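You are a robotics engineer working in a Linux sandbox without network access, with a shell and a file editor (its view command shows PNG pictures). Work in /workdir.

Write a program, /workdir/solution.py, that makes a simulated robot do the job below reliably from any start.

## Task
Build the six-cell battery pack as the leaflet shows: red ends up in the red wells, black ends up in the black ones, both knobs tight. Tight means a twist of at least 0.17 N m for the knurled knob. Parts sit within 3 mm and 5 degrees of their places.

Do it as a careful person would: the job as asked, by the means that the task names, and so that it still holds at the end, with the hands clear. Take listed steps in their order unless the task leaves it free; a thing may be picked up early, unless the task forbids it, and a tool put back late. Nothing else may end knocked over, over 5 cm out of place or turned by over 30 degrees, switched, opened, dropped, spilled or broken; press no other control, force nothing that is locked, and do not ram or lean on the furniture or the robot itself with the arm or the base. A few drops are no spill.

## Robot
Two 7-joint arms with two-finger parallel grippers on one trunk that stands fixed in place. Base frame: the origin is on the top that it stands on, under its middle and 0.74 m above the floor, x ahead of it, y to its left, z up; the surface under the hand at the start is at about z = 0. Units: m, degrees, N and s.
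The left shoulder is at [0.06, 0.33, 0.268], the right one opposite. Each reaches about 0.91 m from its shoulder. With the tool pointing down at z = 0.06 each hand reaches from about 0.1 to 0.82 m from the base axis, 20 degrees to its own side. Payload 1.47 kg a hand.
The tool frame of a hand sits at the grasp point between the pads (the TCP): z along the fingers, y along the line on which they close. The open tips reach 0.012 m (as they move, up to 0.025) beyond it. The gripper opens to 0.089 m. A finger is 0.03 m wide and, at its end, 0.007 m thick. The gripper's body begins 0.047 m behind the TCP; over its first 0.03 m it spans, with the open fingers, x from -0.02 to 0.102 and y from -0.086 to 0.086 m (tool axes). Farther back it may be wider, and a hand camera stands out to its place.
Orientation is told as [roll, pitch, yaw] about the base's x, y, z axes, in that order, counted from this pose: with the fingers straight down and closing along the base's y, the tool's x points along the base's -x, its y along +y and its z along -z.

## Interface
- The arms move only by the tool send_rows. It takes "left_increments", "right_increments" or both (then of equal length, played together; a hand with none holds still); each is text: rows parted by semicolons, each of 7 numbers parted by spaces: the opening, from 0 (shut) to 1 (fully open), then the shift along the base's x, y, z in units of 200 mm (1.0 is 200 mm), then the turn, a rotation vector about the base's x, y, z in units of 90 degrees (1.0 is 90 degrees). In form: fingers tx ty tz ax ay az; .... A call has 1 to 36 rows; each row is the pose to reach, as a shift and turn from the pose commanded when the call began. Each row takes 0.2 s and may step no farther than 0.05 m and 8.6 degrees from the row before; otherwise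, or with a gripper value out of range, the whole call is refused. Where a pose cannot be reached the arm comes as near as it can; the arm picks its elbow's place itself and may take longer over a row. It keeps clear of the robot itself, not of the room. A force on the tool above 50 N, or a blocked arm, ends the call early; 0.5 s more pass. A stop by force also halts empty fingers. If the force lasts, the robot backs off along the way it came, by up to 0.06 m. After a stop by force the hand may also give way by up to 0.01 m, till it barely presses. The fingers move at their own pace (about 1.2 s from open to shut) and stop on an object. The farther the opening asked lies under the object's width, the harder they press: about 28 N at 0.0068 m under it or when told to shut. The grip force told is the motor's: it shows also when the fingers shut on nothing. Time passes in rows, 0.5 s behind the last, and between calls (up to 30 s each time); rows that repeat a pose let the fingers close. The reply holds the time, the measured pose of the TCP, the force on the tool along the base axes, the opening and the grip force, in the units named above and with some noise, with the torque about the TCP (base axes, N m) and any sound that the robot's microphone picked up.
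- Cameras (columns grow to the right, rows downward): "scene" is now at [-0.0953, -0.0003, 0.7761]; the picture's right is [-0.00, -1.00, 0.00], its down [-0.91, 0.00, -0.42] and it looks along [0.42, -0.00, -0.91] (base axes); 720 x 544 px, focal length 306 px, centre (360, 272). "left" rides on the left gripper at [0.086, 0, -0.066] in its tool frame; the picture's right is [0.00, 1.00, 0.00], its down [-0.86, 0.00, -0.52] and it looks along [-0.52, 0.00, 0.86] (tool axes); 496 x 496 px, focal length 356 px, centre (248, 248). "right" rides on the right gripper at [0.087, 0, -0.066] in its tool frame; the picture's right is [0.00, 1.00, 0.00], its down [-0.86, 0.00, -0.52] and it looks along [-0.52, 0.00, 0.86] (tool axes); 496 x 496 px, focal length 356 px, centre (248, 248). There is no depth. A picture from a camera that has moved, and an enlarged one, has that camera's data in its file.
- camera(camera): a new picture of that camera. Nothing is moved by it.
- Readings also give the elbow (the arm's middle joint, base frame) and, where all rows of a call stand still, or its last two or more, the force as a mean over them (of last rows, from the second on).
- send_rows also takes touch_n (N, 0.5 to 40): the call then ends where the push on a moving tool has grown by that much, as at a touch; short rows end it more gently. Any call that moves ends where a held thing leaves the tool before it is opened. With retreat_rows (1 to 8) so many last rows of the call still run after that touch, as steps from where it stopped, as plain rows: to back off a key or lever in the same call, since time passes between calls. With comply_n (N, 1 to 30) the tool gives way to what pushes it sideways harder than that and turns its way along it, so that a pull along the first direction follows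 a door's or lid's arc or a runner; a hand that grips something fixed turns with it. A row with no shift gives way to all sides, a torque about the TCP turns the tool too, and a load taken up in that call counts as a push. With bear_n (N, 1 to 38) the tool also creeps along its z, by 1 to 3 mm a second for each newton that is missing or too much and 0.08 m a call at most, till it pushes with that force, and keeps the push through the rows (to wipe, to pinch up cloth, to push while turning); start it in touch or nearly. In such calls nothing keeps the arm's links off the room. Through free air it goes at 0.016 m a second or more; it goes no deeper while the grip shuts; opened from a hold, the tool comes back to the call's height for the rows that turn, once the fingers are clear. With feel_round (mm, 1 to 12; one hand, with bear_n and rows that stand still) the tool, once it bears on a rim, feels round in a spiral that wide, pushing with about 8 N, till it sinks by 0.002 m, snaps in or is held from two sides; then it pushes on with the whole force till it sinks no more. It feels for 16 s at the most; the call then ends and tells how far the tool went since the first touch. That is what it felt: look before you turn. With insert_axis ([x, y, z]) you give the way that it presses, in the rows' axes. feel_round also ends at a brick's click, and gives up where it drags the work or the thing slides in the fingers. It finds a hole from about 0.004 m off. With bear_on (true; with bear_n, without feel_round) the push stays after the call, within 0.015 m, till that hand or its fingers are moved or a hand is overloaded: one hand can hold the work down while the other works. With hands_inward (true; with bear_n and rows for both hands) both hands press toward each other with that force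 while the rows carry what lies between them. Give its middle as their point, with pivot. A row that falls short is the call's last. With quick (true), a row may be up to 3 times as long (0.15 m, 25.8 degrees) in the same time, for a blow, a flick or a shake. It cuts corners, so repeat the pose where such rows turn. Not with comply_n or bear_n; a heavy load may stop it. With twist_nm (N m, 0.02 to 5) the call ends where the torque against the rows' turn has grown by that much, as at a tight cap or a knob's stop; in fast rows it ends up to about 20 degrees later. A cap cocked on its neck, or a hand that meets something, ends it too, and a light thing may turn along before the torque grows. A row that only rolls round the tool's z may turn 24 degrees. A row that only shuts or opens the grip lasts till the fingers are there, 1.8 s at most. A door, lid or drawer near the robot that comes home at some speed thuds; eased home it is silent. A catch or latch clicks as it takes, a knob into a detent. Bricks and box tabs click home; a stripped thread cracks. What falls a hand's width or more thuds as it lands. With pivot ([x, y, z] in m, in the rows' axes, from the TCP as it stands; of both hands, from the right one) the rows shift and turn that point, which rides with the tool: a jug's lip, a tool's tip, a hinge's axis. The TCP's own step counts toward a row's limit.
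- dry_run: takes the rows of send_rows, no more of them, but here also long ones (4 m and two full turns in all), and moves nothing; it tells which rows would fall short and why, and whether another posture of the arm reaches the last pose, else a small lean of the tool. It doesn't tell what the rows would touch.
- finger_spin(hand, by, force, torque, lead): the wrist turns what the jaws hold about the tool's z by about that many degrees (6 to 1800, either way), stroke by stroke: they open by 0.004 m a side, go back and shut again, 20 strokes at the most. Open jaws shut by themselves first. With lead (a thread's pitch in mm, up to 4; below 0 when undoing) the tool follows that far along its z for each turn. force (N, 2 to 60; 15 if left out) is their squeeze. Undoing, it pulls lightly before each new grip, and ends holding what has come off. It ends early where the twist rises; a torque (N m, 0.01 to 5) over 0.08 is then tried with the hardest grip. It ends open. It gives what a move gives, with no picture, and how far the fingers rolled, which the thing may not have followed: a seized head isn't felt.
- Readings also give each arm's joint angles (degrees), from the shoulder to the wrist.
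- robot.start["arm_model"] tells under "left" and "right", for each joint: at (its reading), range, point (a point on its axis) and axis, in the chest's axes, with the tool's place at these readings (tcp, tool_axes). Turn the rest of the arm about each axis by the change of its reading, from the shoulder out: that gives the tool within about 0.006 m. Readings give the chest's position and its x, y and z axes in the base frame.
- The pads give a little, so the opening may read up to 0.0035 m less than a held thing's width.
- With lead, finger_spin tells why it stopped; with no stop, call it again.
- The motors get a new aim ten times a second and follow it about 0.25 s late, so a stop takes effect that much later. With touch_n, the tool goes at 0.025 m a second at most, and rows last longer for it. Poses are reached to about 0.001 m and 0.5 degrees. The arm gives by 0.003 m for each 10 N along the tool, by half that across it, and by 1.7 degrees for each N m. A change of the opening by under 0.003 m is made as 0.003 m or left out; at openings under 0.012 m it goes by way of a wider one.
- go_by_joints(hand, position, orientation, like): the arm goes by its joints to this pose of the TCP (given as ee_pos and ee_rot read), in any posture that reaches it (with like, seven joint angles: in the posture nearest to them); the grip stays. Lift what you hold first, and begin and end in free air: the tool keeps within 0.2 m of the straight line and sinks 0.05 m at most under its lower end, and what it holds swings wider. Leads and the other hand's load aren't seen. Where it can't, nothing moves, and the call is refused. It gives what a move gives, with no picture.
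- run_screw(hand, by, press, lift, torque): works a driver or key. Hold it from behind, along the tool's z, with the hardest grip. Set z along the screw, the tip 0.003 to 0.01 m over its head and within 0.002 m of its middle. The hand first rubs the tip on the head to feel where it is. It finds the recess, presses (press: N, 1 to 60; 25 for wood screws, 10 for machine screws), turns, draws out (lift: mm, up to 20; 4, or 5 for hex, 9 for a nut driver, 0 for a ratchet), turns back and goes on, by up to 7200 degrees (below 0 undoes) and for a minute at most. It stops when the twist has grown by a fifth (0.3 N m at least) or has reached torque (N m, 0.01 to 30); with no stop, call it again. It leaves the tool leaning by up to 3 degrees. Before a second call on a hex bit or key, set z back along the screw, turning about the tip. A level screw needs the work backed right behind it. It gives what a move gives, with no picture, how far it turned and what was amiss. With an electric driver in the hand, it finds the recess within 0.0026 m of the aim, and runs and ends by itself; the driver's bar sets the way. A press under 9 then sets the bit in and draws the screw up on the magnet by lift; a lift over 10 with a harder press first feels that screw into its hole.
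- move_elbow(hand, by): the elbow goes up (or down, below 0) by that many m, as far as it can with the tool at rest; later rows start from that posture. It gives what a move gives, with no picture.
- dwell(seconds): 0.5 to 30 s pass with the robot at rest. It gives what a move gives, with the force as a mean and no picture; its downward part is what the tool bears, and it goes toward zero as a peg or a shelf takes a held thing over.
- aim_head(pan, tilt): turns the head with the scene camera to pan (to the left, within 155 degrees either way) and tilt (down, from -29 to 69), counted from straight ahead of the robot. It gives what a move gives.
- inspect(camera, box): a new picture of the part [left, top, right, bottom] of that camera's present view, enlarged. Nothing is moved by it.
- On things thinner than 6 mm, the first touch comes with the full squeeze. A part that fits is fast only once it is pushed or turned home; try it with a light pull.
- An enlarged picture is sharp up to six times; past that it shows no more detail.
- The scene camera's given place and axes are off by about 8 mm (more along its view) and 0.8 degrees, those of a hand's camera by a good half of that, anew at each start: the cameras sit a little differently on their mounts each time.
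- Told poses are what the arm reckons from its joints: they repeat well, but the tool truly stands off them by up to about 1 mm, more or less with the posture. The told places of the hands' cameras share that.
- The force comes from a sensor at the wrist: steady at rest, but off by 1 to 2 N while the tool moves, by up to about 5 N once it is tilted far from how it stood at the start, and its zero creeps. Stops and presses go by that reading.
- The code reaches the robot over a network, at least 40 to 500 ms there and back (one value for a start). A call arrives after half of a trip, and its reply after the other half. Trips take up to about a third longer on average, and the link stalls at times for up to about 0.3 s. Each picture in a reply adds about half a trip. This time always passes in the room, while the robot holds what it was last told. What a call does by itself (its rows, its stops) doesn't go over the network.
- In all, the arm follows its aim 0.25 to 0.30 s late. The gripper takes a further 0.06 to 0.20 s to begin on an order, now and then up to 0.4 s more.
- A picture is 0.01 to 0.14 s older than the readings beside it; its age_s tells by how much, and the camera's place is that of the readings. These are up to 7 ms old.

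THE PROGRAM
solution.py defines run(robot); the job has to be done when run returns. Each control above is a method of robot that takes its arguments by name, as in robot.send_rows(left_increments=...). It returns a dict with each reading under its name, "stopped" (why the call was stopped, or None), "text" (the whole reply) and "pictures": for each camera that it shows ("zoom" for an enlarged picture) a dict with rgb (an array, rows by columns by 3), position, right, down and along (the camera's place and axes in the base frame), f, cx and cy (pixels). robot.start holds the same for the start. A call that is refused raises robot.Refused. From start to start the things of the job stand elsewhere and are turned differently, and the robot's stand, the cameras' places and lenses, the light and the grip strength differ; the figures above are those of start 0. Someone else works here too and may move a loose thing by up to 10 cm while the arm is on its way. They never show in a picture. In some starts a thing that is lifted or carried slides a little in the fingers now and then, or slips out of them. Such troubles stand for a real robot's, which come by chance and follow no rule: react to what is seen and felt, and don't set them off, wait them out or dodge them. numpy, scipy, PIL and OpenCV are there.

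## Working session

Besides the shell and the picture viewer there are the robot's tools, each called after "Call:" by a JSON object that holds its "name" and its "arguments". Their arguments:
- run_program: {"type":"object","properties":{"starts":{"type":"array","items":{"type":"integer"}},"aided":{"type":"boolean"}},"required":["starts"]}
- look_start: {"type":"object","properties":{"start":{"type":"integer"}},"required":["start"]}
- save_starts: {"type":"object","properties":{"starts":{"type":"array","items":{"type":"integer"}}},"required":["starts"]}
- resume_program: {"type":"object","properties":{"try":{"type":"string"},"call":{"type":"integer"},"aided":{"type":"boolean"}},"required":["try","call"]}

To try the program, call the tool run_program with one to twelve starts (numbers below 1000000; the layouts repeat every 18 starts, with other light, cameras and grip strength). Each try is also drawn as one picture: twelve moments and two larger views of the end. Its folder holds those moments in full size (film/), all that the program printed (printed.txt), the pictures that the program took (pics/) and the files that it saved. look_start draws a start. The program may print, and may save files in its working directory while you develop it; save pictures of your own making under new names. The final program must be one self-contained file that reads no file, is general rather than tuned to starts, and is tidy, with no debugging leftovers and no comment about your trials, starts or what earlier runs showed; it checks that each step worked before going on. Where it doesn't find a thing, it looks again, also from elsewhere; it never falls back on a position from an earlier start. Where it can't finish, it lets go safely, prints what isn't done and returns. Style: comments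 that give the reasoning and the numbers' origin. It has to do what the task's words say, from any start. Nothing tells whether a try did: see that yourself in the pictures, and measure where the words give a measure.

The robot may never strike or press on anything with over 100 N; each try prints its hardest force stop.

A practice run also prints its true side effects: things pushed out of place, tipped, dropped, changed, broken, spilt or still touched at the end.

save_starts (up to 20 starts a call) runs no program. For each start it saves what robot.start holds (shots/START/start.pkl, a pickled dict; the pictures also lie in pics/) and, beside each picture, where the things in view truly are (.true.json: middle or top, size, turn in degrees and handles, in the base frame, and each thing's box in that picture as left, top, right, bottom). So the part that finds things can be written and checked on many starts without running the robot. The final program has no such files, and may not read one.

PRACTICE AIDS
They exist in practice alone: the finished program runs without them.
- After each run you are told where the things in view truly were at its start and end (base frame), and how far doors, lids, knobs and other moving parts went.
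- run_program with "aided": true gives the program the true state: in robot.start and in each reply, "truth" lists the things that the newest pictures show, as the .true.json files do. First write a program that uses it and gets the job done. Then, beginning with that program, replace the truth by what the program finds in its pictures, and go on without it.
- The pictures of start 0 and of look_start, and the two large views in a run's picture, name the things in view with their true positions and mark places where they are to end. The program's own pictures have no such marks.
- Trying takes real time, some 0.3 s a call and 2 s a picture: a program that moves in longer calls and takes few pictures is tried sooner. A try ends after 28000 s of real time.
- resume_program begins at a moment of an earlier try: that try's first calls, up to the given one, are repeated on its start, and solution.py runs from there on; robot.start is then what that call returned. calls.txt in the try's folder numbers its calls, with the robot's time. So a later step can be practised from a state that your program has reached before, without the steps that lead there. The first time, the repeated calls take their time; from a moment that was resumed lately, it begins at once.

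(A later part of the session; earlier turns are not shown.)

```bash
cd /workdir; cat src/70_station.py
```

```text
# ---------------------------------------------------------------- moving about and looking

class Station:
    """The robot at its table: both hands, the head's camera, and what they have found."""

    def __init__(self, robot):
        self.readings = dict(robot.start)
        self.hands = [Hand(robot, side, self.readings) for side in ("left", "right")]
        self.world = None
        self.head_mount, self.head_white = np.eye(4), np.zeros(2)
        DEV.job = self  # DEV

    # -- moving

    def park(self, hand):
        def away():
            return apart(hand.pose, hand.rest)[0] > 0.02

        # Rows would only wind up an arm whose wrist has flipped over.
        if away() and hand.read("joint angles")[5] > 0:
            with contextlib.suppress(OutOfReach):
                self.travel(hand, hand.rest)
        if away():
            hand.go_to_rest()
        elif hand.askew > 15:
            with contextlib.suppress(Trouble):
                hand.go_to_rest()

    def make_way(self, hand):
        """Parks the other hand, and this one too if its arm has to be straightened."""
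        for other in self.hands:
            if other is not hand or hand.askew > 50 and not hand.load:
                self.park(other)

    def course(self, hand, start, joints, goal, openings, load):
        """Poses up, across and down to the goal, no higher than it takes for fingers and load to clear everything."""
        height = hand.rest[2, 3]
        if self.world is not None:
            # The robot keeps clear of itself, and going higher would not help with that.
            solids = [thing for thing in self.world.solids() if thing not in (self.world.mast, *self.world.feet)]
            bodies = [(gripper(*(round(o, 2) for o in openings)), np.eye(4))]
            bodies += [(bulk(load.kind), load.pose)] if load else []
            # Someone may stand a cell anywhere meanwhile: stay over a standing cell's top in any case.
            sag = min((apply(at, cloud.points) @ T[2, :3]).min() for cloud, at in bodies for T in (start, goal))
            for level in np.arange(BOARD + 82 * MM - sag, height, 0.015):
                up, across, down = hand.route(start, joints, goal, level)
                if all(cloud.room(np.array(across) @ at, solids).min() > 10 * MM for cloud, at in bodies):
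                    return up, across, down
        return hand.route(start, joints, goal, height)

    def rehearse(self, hand, opening, legs):
        """Has the robot try the legs, each a goal and a load, without moving; returns the first goal out of reach."""
        poses, joints = [hand.pose], hand.read("joint angles")
        for goal, load in legs:
            up, across, down = self.course(hand, poses[-1], joints, goal, [opening], load)
            # A dry run takes 36 rows, but long ones.
            poses += up[-1:] + across[::-(len(across) // 12 + 1)][::-1] + down[::-(len(down) // 4 + 1)][::-1]
            if not hand.reaches(poses[1:]):
                return goal
            joints = hand.chain.solve(goal)[0][0]
        return None

    def travel(self, hand, goal):
        if goal is not hand.rest:
            self.make_way(hand)
        for _ in range(2):
            up, across, down = self.course(hand, hand.pose, hand.read("joint angles"), goal,
                                           [hand.opening, hand.asked], hand.load)
            # Near the table the hand feels its way, which is slower.
            high = [T for T in down if T[2, 3] > CRUISE - MM and not hand.load]
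            stop = hand.cruise(up + across + high)
            if stop or goal is hand.rest or hand.sag < 0.09:
                stop = stop or hand.cruise(down[len(high):], touch_n=5)
                if stop:
                    raise Trouble(f"the {hand.side} arm was stopped on its way: {stop}")
                return
            # The arm picks its elbow's place itself; swung this far out, it would bring the forearm down on things.
            hand.go_to_rest()
        hand.missed.append(goal)
        raise OutOfReach(f"the {hand.side} elbow swings out")

    # -- looking

    def head_look(self, point=None, span=0.4):
        """A picture of the head's camera, enlarged round the point if one is given."""
        call = self.hands[0].call
        if point is None:
            view = self.head = View(call("camera", camera="scene")["pictures"]["scene"], self.head_mount)
        else:
            box = zoom_box(self.head, point, span)
            view = View(call("inspect", camera="scene", box=box)["pictures"]["zoom"], self.head_mount)
        view.white = self.head_white
        DEV.view("scene", view)  # DEV
        return view

    def vantage(self, part, span, hands, seen_from):
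        """The hand and the pose for a clear look at the part, from another side than the earlier ones."""
        world = self.world
        poses = np.array([over(part.middle, yaw, slant, height) for yaw in range(0, 360, 30)
                          for slant in (15, 34) for height in (CRUISE, CRUISE + 0.06, CRUISE + 0.13)])
        eyes = (poses @ CAMERA)[:, :3, 3]
        marks = apply(part.pose, bulk(part.kind).points[::5])
        blockers = [(piece, inv(at), grow) for piece, at, grow in world.blockers(part, part.middle)]
        distance = np.linalg.norm(eyes - part.middle, axis=1)
        cost = 8 * distance + 40 * np.maximum(0, span - 1.39 * distance)  # a picture spans 1.39 times its distance
        for k, eye in enumerate(eyes):
            hidden = [piece.hides(apply(back, eye), apply(back, marks), grow) for piece, back, grow in blockers]
            cost[k] += 8 * np.any(hidden, axis=0).mean()
            cost[k] += sum(max(0, 40 - angle(eye - part.middle, e - part.middle)) / 6 for e in seen_from)
        cost[gripper(OPEN).room(poses, world.solids()) < 10 * MM] = np.inf
        options = []
        for hand in hands:
            strain, q = hand.strain(poses, world)
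            total = cost + strain + np.abs(q - hand.read("joint angles")).max(1) / 120
            options.append((total.min(), hand, poses[total.argmin()]))
        least, hand, goal = min(options, key=lambda option: option[0])
        if np.isinf(least):
            raise Trouble(f"no hand can look at the {part.kind.name}")
        return hand, goal

    def find_kit(self):
        """Finds the kit with the head's camera; returns the carrier's pose as that camera tells it."""
        for hand in self.hands:
            self.park(hand)
        for pan in (None, 0, 30, -30):
            if pan is not None:
                self.hands[0].call("aim_head", pan=pan, tilt=62)
            board = find_board(self.head_look())
            if board is not None:
                carrier, score = find_carrier(self.head_look(board[:3, 3], 0.25), levelled(board, DECK))
                DEV.log("kit", DEV.P(board), DEV.P(carrier), score)  # DEV
                if score > 0.6:
                    self.world = World(levelled(carrier, DECK), [hand.chain.shoulder for hand in self.hands])
                    return carrier
        raise Trouble("the kit's board and carrier were not found")

    def true_hand(self, hand, first):
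        """Finds how the hand's camera sits on its mount, from its own fingers and the carrier."""
        world, carrier_views, finger_views = self.world, [], []
        outward = heading(world.carrier[:3, 3] - hand.chain.shoulder)
        for yaw, height in ((80, 0.16), (0, 0.21), (-80, 0.16)):
            self.travel(hand, over(world.carrier[:3, 3], outward + yaw * hand.out, 28, height))
            carrier_views.append(hand.look(world.carrier[:3, 3], 0.17))
        # Over the light table the black fingers stand out best.
        self.park(hand)
        for opening, span in ((40 * MM, 0.1), (OPEN, 0.2)):
            hand.fingers(opening)
            view = hand.look(hand.pose[:3, 3], span)
            view.fingers = []
            finger_views.append((view, finger_shape(hand.opening)))
        tries = [true_camera(pose(None, z * Z), world.carrier, finger_views, [], (9, 6, 4, 2.5, 1.5))
                 for z in (-9 * MM, 0, 9 * MM)]
        mount = max(tries, key=lambda t: t[2])[0]
        carrier_views[1].pose = carrier_views[1].told @ mount
        # The head's camera, not yet trued, may be 40 mm off.
        carrier = find_carrier(carrier_views[1], world.carrier, 3)[0]
        mount, carrier, score = true_camera(mount, carrier, finger_views, carrier_views, (5, 3, 2, 1.2, 0.8))
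        DEV.log("mount", hand.side, mount[:3, 3] / MM, np.degrees(rotvec(mount[:3, :3])), DEV.P(carrier), score)  # DEV
        if first:
            world.board = world.carrier = levelled(carrier, DECK)
            self.red_wells = red_wells(carrier_views[1], carrier)
        if score < 0.72:  # one well off, four of the six still fit
            raise Trouble(f"the {hand.side} camera could not be trued")
        # Each arm's reckoning is off by a millimetre or so: count both from where the carrier stands.
        hand.mount, hand.white = mount, white_of(carrier_views[1], carrier)
        hand.bias = hand.bias + world.carrier[:3, 3] - carrier[:3, 3]
        hand.offset[:3] += world.carrier[:3, 3] - carrier[:3, 3]

    def true_head(self, carrier):
        """Sets the head's camera right: it showed the carrier at that pose, and the hands have measured the true one."""
        board = self.world.board
        views = [self.head_look(apply(carrier, (x, 0.03, 0))) for x in (-0.17, 0.17)]
        # The board's long edges tell the camera's aim better than the small carrier does.
        seen, score = fit(BOARD_SHAPE + CARRIER, carrier, views, (8, 5, 3, 2, 1.5), (0.02, 0.02, 0.02, 1, 1, 2), 5)
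        DEV.log("head", DEV.P(seen), score)  # DEV
        if score < 0.7:
            seen = carrier
        self.head_white = white_of(views[0], seen)
        self.head.pose = board @ inv(seen) @ self.head.pose
        self.head_mount = inv(self.head.told) @ self.head.pose

    def survey(self, span=0.44):
        """Finds the loose parts afresh with the head's camera, the arms out of its way."""
        for hand in self.hands:
            self.park(hand)
        world, known = self.world, self.world.loose
        world.loose = [part for part in known if world.over_pack(part.middle)]  # too hidden to find again
        depth = world.board[0, 3] + 0.14  # from the robot to the leaflets
        for x in sorted(np.arange(-0.27, span, 0.27) if span < 0.5 else np.arange(-0.54, span, 0.27), key=abs):
            spot(self.head_look(np.append(depth / 2 + 0.03, apply(world.board, (x, 0, -0.02))[1:]), depth), world, span)
        # A part that is lacking now may just be hidden from the head.
        for part in known:
            if len(world.all(part.kind)) < part.kind.count and world.is_new(part, span):
                world.loose.append(part)
        DEV.log("survey", *[p.kind.name[:2] + DEV.P(p.pose) for p in world.loose])  # DEV

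    def look_round(self, part, span, count=2):
        """Pictures of the part from different sides, by the hand that sees it best."""
        hands, views = self.hands, []
        for _ in range(count):
            hand, goal = self.vantage(part, span, hands, [view.eye for view in views])
            hands, hand.asked = [hand], OPEN
            self.travel(hand, goal)
            views.append(hand.look(part.middle, span))
        return views

    def rummage(self, kind, place):
        """Looks from three sides for a part that is not yet known, within 0.12 m of the place."""
        world = self.world
        views = self.look_round(Part(kind, pose(None, (*place[:2], DECK))), 0.4, 3)
        part = seek(kind, [Sighting(view, world) for view in views], place, world)
        DEV.log("rummage", kind.name, place / MM, part and (DEV.P(part.pose), "%.2f" % part.score))  # DEV
        if part:
            world.loose.append(part)

    def search(self, kind):
        """Looks for a lacking part: with the head, with a hand where one was lost and all over, then farther out."""
        world = self.world
        places = apply(world.board, [(x, y, 0) for x in (0, -0.2, 0.2, -0.4, 0.4) for y in (0.08, -0.1)])
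        looks = [functools.partial(self.rummage, kind, place) for place in (*world.missing[kind][:-3:-1], *places)]
        for look in (self.survey, *looks, functools.partial(self.survey, 0.8)):
            with contextlib.suppress(Trouble):
                look()
            if any(part.kind is kind for part in world.loose):
                return

    def examine(self, part):
        """Measures a part from two sides with a hand's camera; looks over its neighbours too."""
        world, views = self.world, self.look_round(part, max(0.15, part.kind.size + 0.06))
        found = identify(part.kind, [Sighting(view, world, part) for view in views], part.middle, 0.018, world, part)
        if part in world.loose:
            world.loose.remove(part)
        if found is None:
            world.missing[part.kind].append(part.middle)
            raise Trouble(f"the {part.kind.name} is not where it was seen")
        DEV.log("examined", part.kind.name, DEV.P(found.pose), "%.2f" % found.score, "was", DEV.P(part.pose))  # DEV
        world.loose.append(found)
        for other in world.loose[:-1]:
            if all(view.inside(view.project(other.middle), 40) for view in views):
                better = identify(other.kind, [Sighting(view, world, other) for view in views], other.middle, 0.012,
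                                  world, other)
                other.pose = (better or other).pose
        return found


def over(point, yaw, slant, height):
    """The upright tool pose at that height from which the camera sees the point `slant` degrees off plumb."""
    R = upright(yaw)
    back = (height - CAMERA[2, 3] - point[2]) * np.tan(np.radians(slant)) - CAMERA[0, 3]
    return pose(R, (*(point + back * R[:, 0])[:2], height))
```

```bash
cd /workdir; cat src/60_find.py
```

```text
# ---------------------------------------------------------------- finding the parts

SURE = 0.5  # a true part scores 0.7 or more, a wrong guess under 0.4


def fill(mask, uv, value=1):
    cv2.fillConvexPoly(mask, cv2.convexHull(np.round(uv * 8).astype(np.int32)), value, shift=3)


def painted(shape, T, view, scale, corner, size):
    """The shape as the view would show it: each pixel holds its piece's number plus one."""
    eye, out = apply(inv(T), view.eye), np.zeros(size[::-1], np.uint8)
    # The pieces are stacked along the part's z, so that gives the order in which they hide each other.
    for k in sorted(range(len(shape)), key=lambda k: shape[k].middle[2] * np.sign(eye[2])):
        piece = shape[k]
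        if piece.facing is None or (eye - piece.middle) @ piece.facing > 0:
            fill(out, (view.project(apply(T, piece.points)) + 0.5) * scale - 0.5 - corner, k + 1)
    return out


class Sighting:
    """A view's evidence for each colour: 1 where it shows, below 0 where not, 0 where a known thing explains it."""

    def __init__(self, view, world, but=None):
        self.view = view
        self.evidence = {tint: np.where(mask, 1, -0.7).astype(np.float32) for tint, mask in view.paints().items()}
        for piece, T, _ in view.fingers:
            self.explain(piece.points, T, self.evidence)
        self.explain(CARRIER[2].points, world.carrier, ["gold"])
        self.explain(CARRIER[1].points, world.carrier, ["red", "dark"])
        for part in world.built + world.loose:
            if part is not but:
                self.account(part)

    def explain(self, points, T, tints):
        world = apply(T, points)
        if ((world - self.view.eye) @ self.view.pose[:3, 2]).min() > 0.01:
            mask = np.zeros(self.view.size[::-1], np.uint8)
            fill(mask, self.view.project(world))
            width = 2 * int(1.5 * self.view.per_mm(world.mean(0))) + 3
            mask = cv2.dilate(mask, np.ones((width, width), np.uint8)) > 0
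            for tint in tints:
                self.evidence[tint][mask] = 0

    def account(self, part):
        self.explain(part.kind.points, part.pose, {p.tint for p in part.kind.shape} & set(self.evidence))

    def matcher(self, kind, near, slack):
        """A function that slides a stance's picture about the point: it gives the best line of sight and its merit."""
        view = self.view
        tints = sorted({piece.tint for piece in kind.shape} & set(self.evidence))
        per_mm = view.per_mm(near)
        scale = min(1.0, 44 * MM / kind.size / per_mm)
        half, play = (int(np.ceil(v / MM * per_mm * scale)) + 2 for v in (0.62 * kind.size, slack))
        middle = np.round((view.project(near) + 0.5) * scale - 0.5)
        small = [cv2.resize(self.evidence[t], None, fx=scale, fy=scale, interpolation=cv2.INTER_AREA) for t in tints]
        shift = np.column_stack([np.eye(2), half + play - middle])
        window = cv2.warpAffine(np.dstack(small), shift, (2 * (half + play) + 1,) * 2)
        # Marks that are only shades (holes, bare metal) say nothing about colour.
        table = np.array([[0] * len(tints)] + [[t == p.tint and (p.facing is None or t != "dark") for t in tints]
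                                               for p in kind.shape], np.float32)

        def match(R):
            stamp = table[painted(kind.shape, pose(R, near), view, scale, middle - half, (2 * half + 1,) * 2)]
            _, merit, _, at = cv2.minMaxLoc(cv2.matchTemplate(window, stamp, cv2.TM_CCORR))
            return unit(view.ray(view.project(near) + (np.array(at) - play) / scale)), merit / (per_mm * scale) ** 2

        return match

    def agreement(self, kind, T):
        """How much of the part's main body (mm^2) has its colour, and how much of it should show."""
        view, main = self.view, kind.shape[0]
        rows, columns = np.nonzero(painted(kind.shape, T, view, 1, 0, view.size) == 1)
        stride = len(rows) // 500 + 1
        rows, columns = rows[::stride], columns[::stride]
        rays = view.ray(np.column_stack([columns, rows]))
        depth = main.crossing(apply(inv(T), view.eye), rays @ T[:3, :3], 0.5 * MM)[0]
        evidence = self.evidence[main.tint][rows, columns][view.sees(view.eye + rays * depth[:, None])]
        return np.array([(evidence > 0).sum(), (evidence != 0).sum()]) * stride / view.per_mm(T[:3, 3]) ** 2


def guesses(kind, sightings, near, slack, world, floor):
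    """The likeliest poses of a part near the point, going by its colours alone, each with its merit."""
    eyes = [sighting.view.eye for sighting in sightings]
    matchers = [sighting.matcher(kind, near, slack) for sighting in sightings]

    def guess(R):
        rays, merits = zip(*(match(R) for match in matchers))
        # Lines of sight are good to about 1 mm; the height at which the part would rest, to about 6 mm.
        across = [np.eye(3) - np.outer(ray, ray) for ray in rays]
        H, g = sum(across) + np.diag([0, 0, 1 / 36]), sum(A @ eye for A, eye in zip(across, eyes))
        p = np.linalg.solve(H, g + Z * (BOARD + kind.depth(R)) / 36)
        p = np.linalg.solve(H, g + Z * ((floor or world.floor(kind.foot(pose(R, p)))) + kind.depth(R)) / 36)
        miss = sum(np.linalg.norm(A @ (p - eye)) for A, eye in zip(across, eyes))
        # One view cannot tell a lean from its mirror image; in doubt, a part lies level.
        return sum(merits) * (1.08 if is_level(R) else 1) / (1 + (miss / (12 * MM)) ** 2), pose(R, p)

    def refined(best):
        """Between two stances a leaning plate's end moves 15 mm, too far for the edges to draw it in."""
        for step, axis in itertools.product((8, 4, 4, 2), np.eye(3)):
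            best = max([best] + [guess(turn(axis, by) @ best[1][:3, :3]) for by in (step, -step)], key=lambda g: g[0])
        return best

    def five_best(stances):
        return sorted(map(guess, stances), key=lambda g: -g[0])[:5]

    # In a single view, any strip of shadow passes for a leaning plate seen edge-on.
    found = five_best(kind.stances) + [refined(g) for g in five_best(kind.leans if len(sightings) > 1 else [])]
    return [(merit, T) for merit, T in found if merit > max(40, 0.8 * max(merit for merit, _ in found))]


def identify(kind, sightings, near, slack, world, but=None, floor=None):
    """The part of that kind near the point, by its likeliest poses fitted to the edges; None if there is none."""
    views, best = [sighting.view for sighting in sightings], None
    starts = guesses(kind, sightings, near, slack, world, floor)
    if but:
        starts.append((max([merit for merit, _ in starts], default=40), but.pose))
    for view in views:
        view.blockers = world.blockers(but, near)
    for merit, T in starts:
        firm = (0.01, 0.01, 0.003, 6, 6, 15) if len(views) == 1 else (0.01, 0.01, 0.01, 20, 20, 20)
        T, score = fit(kind.shape, T, views, (4, 3, 2, 1.5, 1), firm, 3 if len(views) == 1 else 6)
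        coloured, shown = np.sum([sighting.agreement(kind, T) for sighting in sightings], 0)
        score *= min(1, coloured / max(0.65 * shown, 1))
        # Better a guess that explains much of the picture than one that fits a corner of it.
        worth = score * np.sqrt(coloured * merit)
        if coloured > 60 and (best is None or worth > best[0]):
            best = (worth, Part(kind, T, score))
    DEV.guess(kind, near, best and best[1])  # DEV
    if best is None or best[1].score < SURE:
        return None
    return grounded(laid_flat(face_up(best[1], views), views), views, world)


def face_up(part, views):
    """Tells a knob's two faces apart: only its underside has a dark hole, 5 mm wide."""
    if part.kind is KNOB:
        view, side = max(itertools.product(views, (1, -1)),
                         key=lambda o: o[1] * unit(o[0].eye - part.middle) @ part.pose[:3, 2])
        middle, face = (view.colours(view.project(apply(part.pose, lathe([(r, 6.5 * side) for r in radii]) * MM))).sum(1)
                        for radii in ((0.6, 1.3), (3.9, 4.4, 9)))
        DEV.hole(np.median(middle) / np.median(face))  # DEV
        if (np.median(middle) < 0.7 * np.median(face)) == (side > 0):
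            part.pose = part.pose @ pose(turn(X, 180))
    return part


def laid_flat(part, views):
    """A part that seems nearly level most likely is level: fit it again, knowing that."""
    level = pose(squared(part.pose[:3, :3]), part.middle)
    lean = apart(level, part.pose)[1]
    if lean < 15 and (abs(level[2, 2]) > 0.9 or not part.kind.round):
        T, score = fit(part.kind.shape, level, views, (1.5, 1), (0.01, 0.01, 0.002, 1e-3, 1e-3, 10))
        if score > part.score - (15 - lean) / 120:
            part.pose, part.score = T, max(score, part.score)
    return part


def grounded(part, views, world):
    """Seen from afar, heights err by a few millimetres: a part that nearly rests on the table or the board does."""
    gap = part.middle[2] - part.kind.depth(part.pose[:3, :3]) - world.floor(part.kind.foot(part.pose))
    error = gap - np.clip(gap, -0.5 * MM, 0.5 * MM)  # that much may be the arm's own error, which it repeats
    if error and -5 * MM < gap < 3 * MM and not world.over_pack(part.middle):
        firm = (0.01, 0.01, 0.01 * MM, 1e-3, 1e-3, 10)
        part.pose = fit(part.kind.shape, shifted(part.pose, -error * Z), views, (3, 1.5, 1), firm)[0]
    return part


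def spot(view, world, span):
    """Adds the parts that the view shows within `span` to either side of the carrier and that are not yet known."""
    sighting = Sighting(view, world)
    per_mm = view.per_mm(view.on_level(view.size / 2, BOARD))
    for kind in KINDS:
        evidence = sighting.evidence[kind.shape[0].tint]
        untried = np.ones(evidence.shape, bool)
        while sum(part.kind is kind for part in world.built) < kind.count:
            width = 2 * int((1.5 if kind.size < 0.1 else 1) * per_mm) + 1
            mask = cv2.morphologyEx(((evidence > 0) & untried).astype(np.uint8), cv2.MORPH_OPEN,
                                    np.ones((width, width), np.uint8))
            _, labels, stats, middles = cv2.connectedComponentsWithStats(mask)
            least = (70 if kind.size < 0.1 else 700) * per_mm ** 2
            whole = (stats[:, :2] > 2).all(1) & (stats[:, :2] + stats[:, 2:4] < view.size - 2).all(1)
            blobs = [k for k in np.argsort(-stats[:, 4]) if k and whole[k] and stats[k, 4] > least
                     and view.ray(middles[k])[2] < -0.3 and world.within(view.on_level(middles[k], 0.05), span)]
            if not blobs:
                break
            k = blobs[0]
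            slack = min(0.06, 0.3 * stats[k, 2:4].max() / per_mm * MM + 0.2 * kind.size)
            floors = [None] + [world.top] * world.over_pack(view.on_level(middles[k], world.top + 0.01))
            found = [identify(kind, [sighting], view.on_level(middles[k], (floor or 0) + 0.025), slack, world,
                              floor=floor) for floor in floors]
            found = [part for part in found if part and world.is_new(part, span)
                     and all(np.linalg.norm(part.middle - place) > 15 * MM for place in world.missing[kind])]
            if found:
                world.loose.append(max(found, key=lambda part: part.score))
                sighting.account(world.loose[-1])
            else:
                untried[labels == k] = False
        # The kit holds only so many of each: the poorest fits beyond that number are something else.
        spare = len(world.all(kind)) - kind.count
        for part in sorted((p for p in world.loose if p.kind is kind), key=lambda p: p.score)[:max(spare, 0)]:
            world.loose.remove(part)


def seek(kind, sightings, place, world):
    """A part not yet known, within 0.12 m of the place; it is tried wherever the views agree on its colours."""
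    step = 6 * MM
    points = np.moveaxis(np.mgrid[-0.12:0.12:step, -0.12:0.12:step, step:0.13:step], 0, -1) + place * [1, 1, 0]
    votes = np.zeros((len(sightings), *points.shape[:3]))
    for vote, sighting in zip(votes, sightings):
        evidence = np.max([sighting.evidence[p.tint] for p in kind.shape if p.tint in (kind.shape[0].tint, "teal")], 0)
        uv = np.round(sighting.view.project(points)).astype(int)
        inside = sighting.view.inside(uv)
        vote[inside] = evidence[uv[inside][:, 1], uv[inside][:, 0]]
    density = gaussian_filter(1.0 * (votes.min(0) >= 0) * (votes.sum(0) > 1), kind.size / 6 / step, mode="constant")
    found = []
    while len(found) < 6 and density.max() > 0.01:
        near = points.reshape(-1, 3)[density.argmax()]
        density[np.linalg.norm(points - near, axis=-1) < kind.size / 3] = 0
        found.append(identify(kind, sightings, near, 0.01 + kind.size / 6, world))
    found = [part for part in found if part and world.is_new(part, 0.5)]
    return max(found, key=lambda part: part.score, default=None)
```

```bash
cd /workdir; cat src/10_geom.py; cat dev/mkresume.py; cat dev/plan.py; cat dev/ed.py
```

```text
import contextlib
import copy
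import functools
import itertools
import re

import cv2
import numpy as np
from scipy.ndimage import gaussian_filter
from scipy.spatial import ConvexHull
from scipy.spatial.transform import Rotation

MM = 0.001
X, Y, Z = np.eye(3)
DOWN = np.diag([-1.0, 1.0, -1.0])  # tool axes at roll = pitch = yaw = 0


# ---------------------------------------------------------------- geometry
# A pose is a 4 x 4 matrix; lengths are in metres and angles in degrees.

def unit(v):
    v = np.asarray(v, float)
    return v / np.maximum(np.linalg.norm(v, axis=-1, keepdims=True), 1e-12)


def turn(axis, degrees):
    return Rotation.from_rotvec(unit(axis) * np.radians(degrees)).as_matrix()


def rotvec(R):
    return Rotation.from_matrix(R).as_rotvec()


def pose(R=None, p=(0, 0, 0)):
    T = np.eye(4)
    if R is not None:
        T[:3, :3] = R
    T[:3, 3] = p
    return T


def inv(T):
    return pose(T[:3, :3].T, -T[:3, :3].T @ T[:3, 3])


def apply(T, points):
    return np.asarray(points, float) @ T[:3, :3].T + T[:3, 3]


def shifted(T, by):
    return pose(T[:3, :3], T[:3, 3] + by)


def nudged(T, step):
    """T shifted by step[:3] and turned about its own origin by the rotation vector step[3:]."""
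    return pose(Rotation.from_rotvec(step[3:]).as_matrix() @ T[:3, :3], T[:3, 3] + step[:3])


def angle(a, b):
    return float(np.degrees(np.arccos(np.clip(unit(a) @ unit(b), -1, 1))))


def swing(a, b):
    """The shortest turn that takes direction a to direction b."""
    axis = np.cross(a, b)
    if np.linalg.norm(axis) < 1e-9:
        axis = np.cross(a, X if abs(unit(a)[0]) < 0.9 else Y)
    return turn(axis, angle(a, b))


def is_level(R):
    """Whether one of these axes is within about 10 degrees of plumb."""
    return np.abs(R[2]).max() > 0.98


def squared(R):
    """These axes, swung by as little as makes one of them plumb."""
    k = np.abs(R[2]).argmax()
    return swing(R[:, k], np.sign(R[2, k]) * Z) @ R


def heading(v):
    return float(np.degrees(np.arctan2(v[1], v[0])))


def wrap(degrees, period=360.0):
    return (degrees + period / 2) % period - period / 2


def apart(A, B):
    """Distance and angle between two poses."""
    return (float(np.linalg.norm(A[:3, 3] - B[:3, 3])),
            float(np.degrees(np.linalg.norm(rotvec(A[:3, :3] @ B[:3, :3].T)))))


def alike(poses, others):
    """For each pose, how many of the others lie within 40 mm of it (seen from above) and 20 degrees."""
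    others = np.reshape(others, (-1, 4, 4))
    aligned = np.einsum("nij,kij->nk", poses[:, :3, :3], others[:, :3, :3]) > 1 + 2 * np.cos(np.radians(20))
    return (aligned & (np.linalg.norm(poses[:, None, :2, 3] - others[:, :2, 3], axis=2) < 0.04)).sum(1)


def upright(yaw):
    """Tool axes with the fingers straight down and the camera's side toward that heading."""
    return turn(Z, yaw + 180) @ DOWN


def tool_axes(along, closing):
    z = unit(along)
    y = unit(closing - (closing @ z) * z)
    return np.column_stack([np.cross(y, z), y, z])


"""mkresume.py RUN CALL: writes x_resume.py, which takes the job up with the state that run had at that call."""
from util import *
run,n=sys.argv[1],int(sys.argv[2]); ns=[k for k in viewlist(run) if k<=n]; last={}
for k in ns[::-1]:
    v=loadview(run,k); last.setdefault(v.cam,v)
    if len(last)==3: break
w=loadview(run,ns[-1]).world
v=[v for v in map(lambda k:loadview(run,k),ns[:14]) if v.cam=='left'][1]; red=red_wells(v,w.board)
S=dict(mount={c:(inv(v.told)@v.pose).tolist() for c,v in last.items()},white={c:list(map(float,v.white)) for c,v in last.items()},board=w.board.tolist(),carrier=w.carrier.tolist(),
       loose=[(p.kind.name,p.pose.tolist()) for p in w.loose],built=[(p.kind.name,p.pose.tolist()) for p in w.built],red=[bool(r) for r in red])
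open('/workdir/dev/x_resume.py','w').write('''
S=%r
_init=Job.__init__
def _init2(self,robot):
    robot.start['pictures']={s:robot.camera(camera=s)['pictures'][s] for s in('left','right')}
    _init(self,robot)
def _build(self):
    K={k.name:k for k in KINDS}; w=self.world=World(np.array(S['board']),[h.chain.shoulder for h in self.hands]); w.carrier=np.array(S['carrier'])
    for h in self.hands: h.mount,h.white,h.asked=np.array(S['mount'][h.side]),np.array(S['white'][h.side]),h.opening
    self.head_mount,self.head_white,self.red_wells=np.array(S['mount']['scene']),np.array(S['white']['scene']),S['red']
    self.head_look(); self.steps=self.leaflet()
    w.loose=[Part(K[k],np.array(T)) for k,T in S['loose']+S['built']]
    for p in w.loose[len(S['loose']):]: self.accept(p,[s for st in self.steps for s in st if s.part is None])
    todo=[st for st in self.steps if any(s.part is None for s in st)]
    for step in todo[:STEPS]: self.do_step(step)
Job.__init__=_init2; Job.build=_build; STEPS=%s
'''%(S,sys.argv[3] if len(sys.argv)>3 else 1))
from util import *
class R:
    Refused=Exception
def setup(r):
    V=[loadview(r,n) for n in viewlist(r)]; w=V[-1].world; w.loose=[]
    W={cam:white_of([v for v in V if v.cam==cam][-1 if cam=='scene' else 1],w.carrier) for cam in('scene','left','right')}
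    for v in V: v.white=W[v.cam]
    for v in [v for v in V if v.cam=='scene'][-2:]: spot(v,w,0.44)
    L=[l.split() for l in open(f'runs/{r}/log.txt') if 'LOOK' in l]
    for a,b in zip(L,L[1:]):
        if a[3:]!=b[3:]: continue
        c=np.array(a[4:7],float); kind=KIND[a[3]]; vs=[[v for v in V if v.n==int(x[2])][0] for x in(a,b)]
        old=min(w.all(kind),key=lambda p:np.linalg.norm(p.middle-c)); old=old if np.linalg.norm(old.middle-c)<0.02 else None
        p=identify(kind,[Sighting(v,w,old) for v in vs],c,0.02,w,old)
        if old: w.loose.remove(old)
        w.loose.append(p); p.exact=True
    rb=R(); rb.start=pickle.load(open('shots/%d/start.pkl'%(int(r.split('start')[1])%18),'rb'))
    return w,[Hand(rb,s,dict(rb.start)) for s in('left','right')]
def desc(g,p):
    T=p.pose@g.tool; Q=g.target@g.tool
    ln=lambda T:'%+d/%+d'%(np.degrees(np.arcsin(T[2,0])),np.degrees(np.arcsin(T[2,1])))
    return '%s c%.1f w%d gap%d lean%s yaw%d -> (%d %d t%d) lean%s yaw%d'%(g.hand.side[0],g.cost,g.width/MM,(g.opening-g.width)/2/MM+.5,ln(T),heading(T[:3,0]),*g.target[:2,3]/MM,angle(g.target[:3,2],Z),ln(Q),heading(Q[:3,0]))
if __name__=='__main__':
  S={CELL:Seat('c',CELL,WELLS[0],13,22),GRID:Seat('g',GRID,(0,0),44,39),BRIDGE:Seat('b',BRIDGE,(0,0),55.5,2),COVER:Seat('v',COVER,(0,0),67,14),KNOB:Seat('k',KNOB,POSTS[0],78.5,4)}
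  for r in sys.argv[1:]:
    w,hands=setup(r); print(r)
    for kind in (CELL,GRID,BRIDGE,COVER,KNOB):
        for p in w.all(kind):
            if not hasattr(p,'exact'): continue
            seat=Seat('c',CELL,WELLS[1],14,21,True) if kind is CELL and p.tilt>170 else S[kind]
            t=time.process_time(); g=straight_in(p,seat,hands,w); tag='direct'
            if not g: g=list(itertools.islice(by_way_of_board(p,seat,hands,w),1)); tag='STAGE'
            if tag=='STAGE' or 5<p.tilt<170 or len(sys.argv)<3: print('  ',kind.name,DEV.P(p.pose),tag,desc(g[0],p) if g else 'NONE','%.1fs'%(time.process_time()-t))
        w.loose=[p for p in w.loose if p.kind is not kind]
def state(r,n=None,t=None):
    ns=viewlist(r)
    if t is not None: n=[k for k in ns if loadview(r,k).__dict__ and pickle.load(open(f'/workdir/runs/{r}/v/{k}.pkl','rb'))['t']>=t][0]
    v=loadview(r,[k for k in ns if k>=n][0]); rb=R(); rb.start=pickle.load(open('/workdir/shots/%d/start.pkl'%(int(r.split('start')[1])%18),'rb'))
    return v.world,[Hand(rb,s,dict(rb.start)) for s in('left','right')]
def sub(f,a,b,n=1):
    f='/workdir/src/'+f if not f.startswith(('/','dev/')) else f
    s=open(f).read(); assert a in s,(f,a); open(f,'w').write(s.replace(a,b,n))
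def between(f,a,b,new):
    """replace from the start of a up to (not including) b"""
    f='/workdir/src/'+f if not f.startswith(('/','dev/')) else f
    s=open(f).read(); i=s.index(a); j=len(s) if b is None else s.index(b,i+1); open(f,'w').write(s[:i]+new+s[j:])
```

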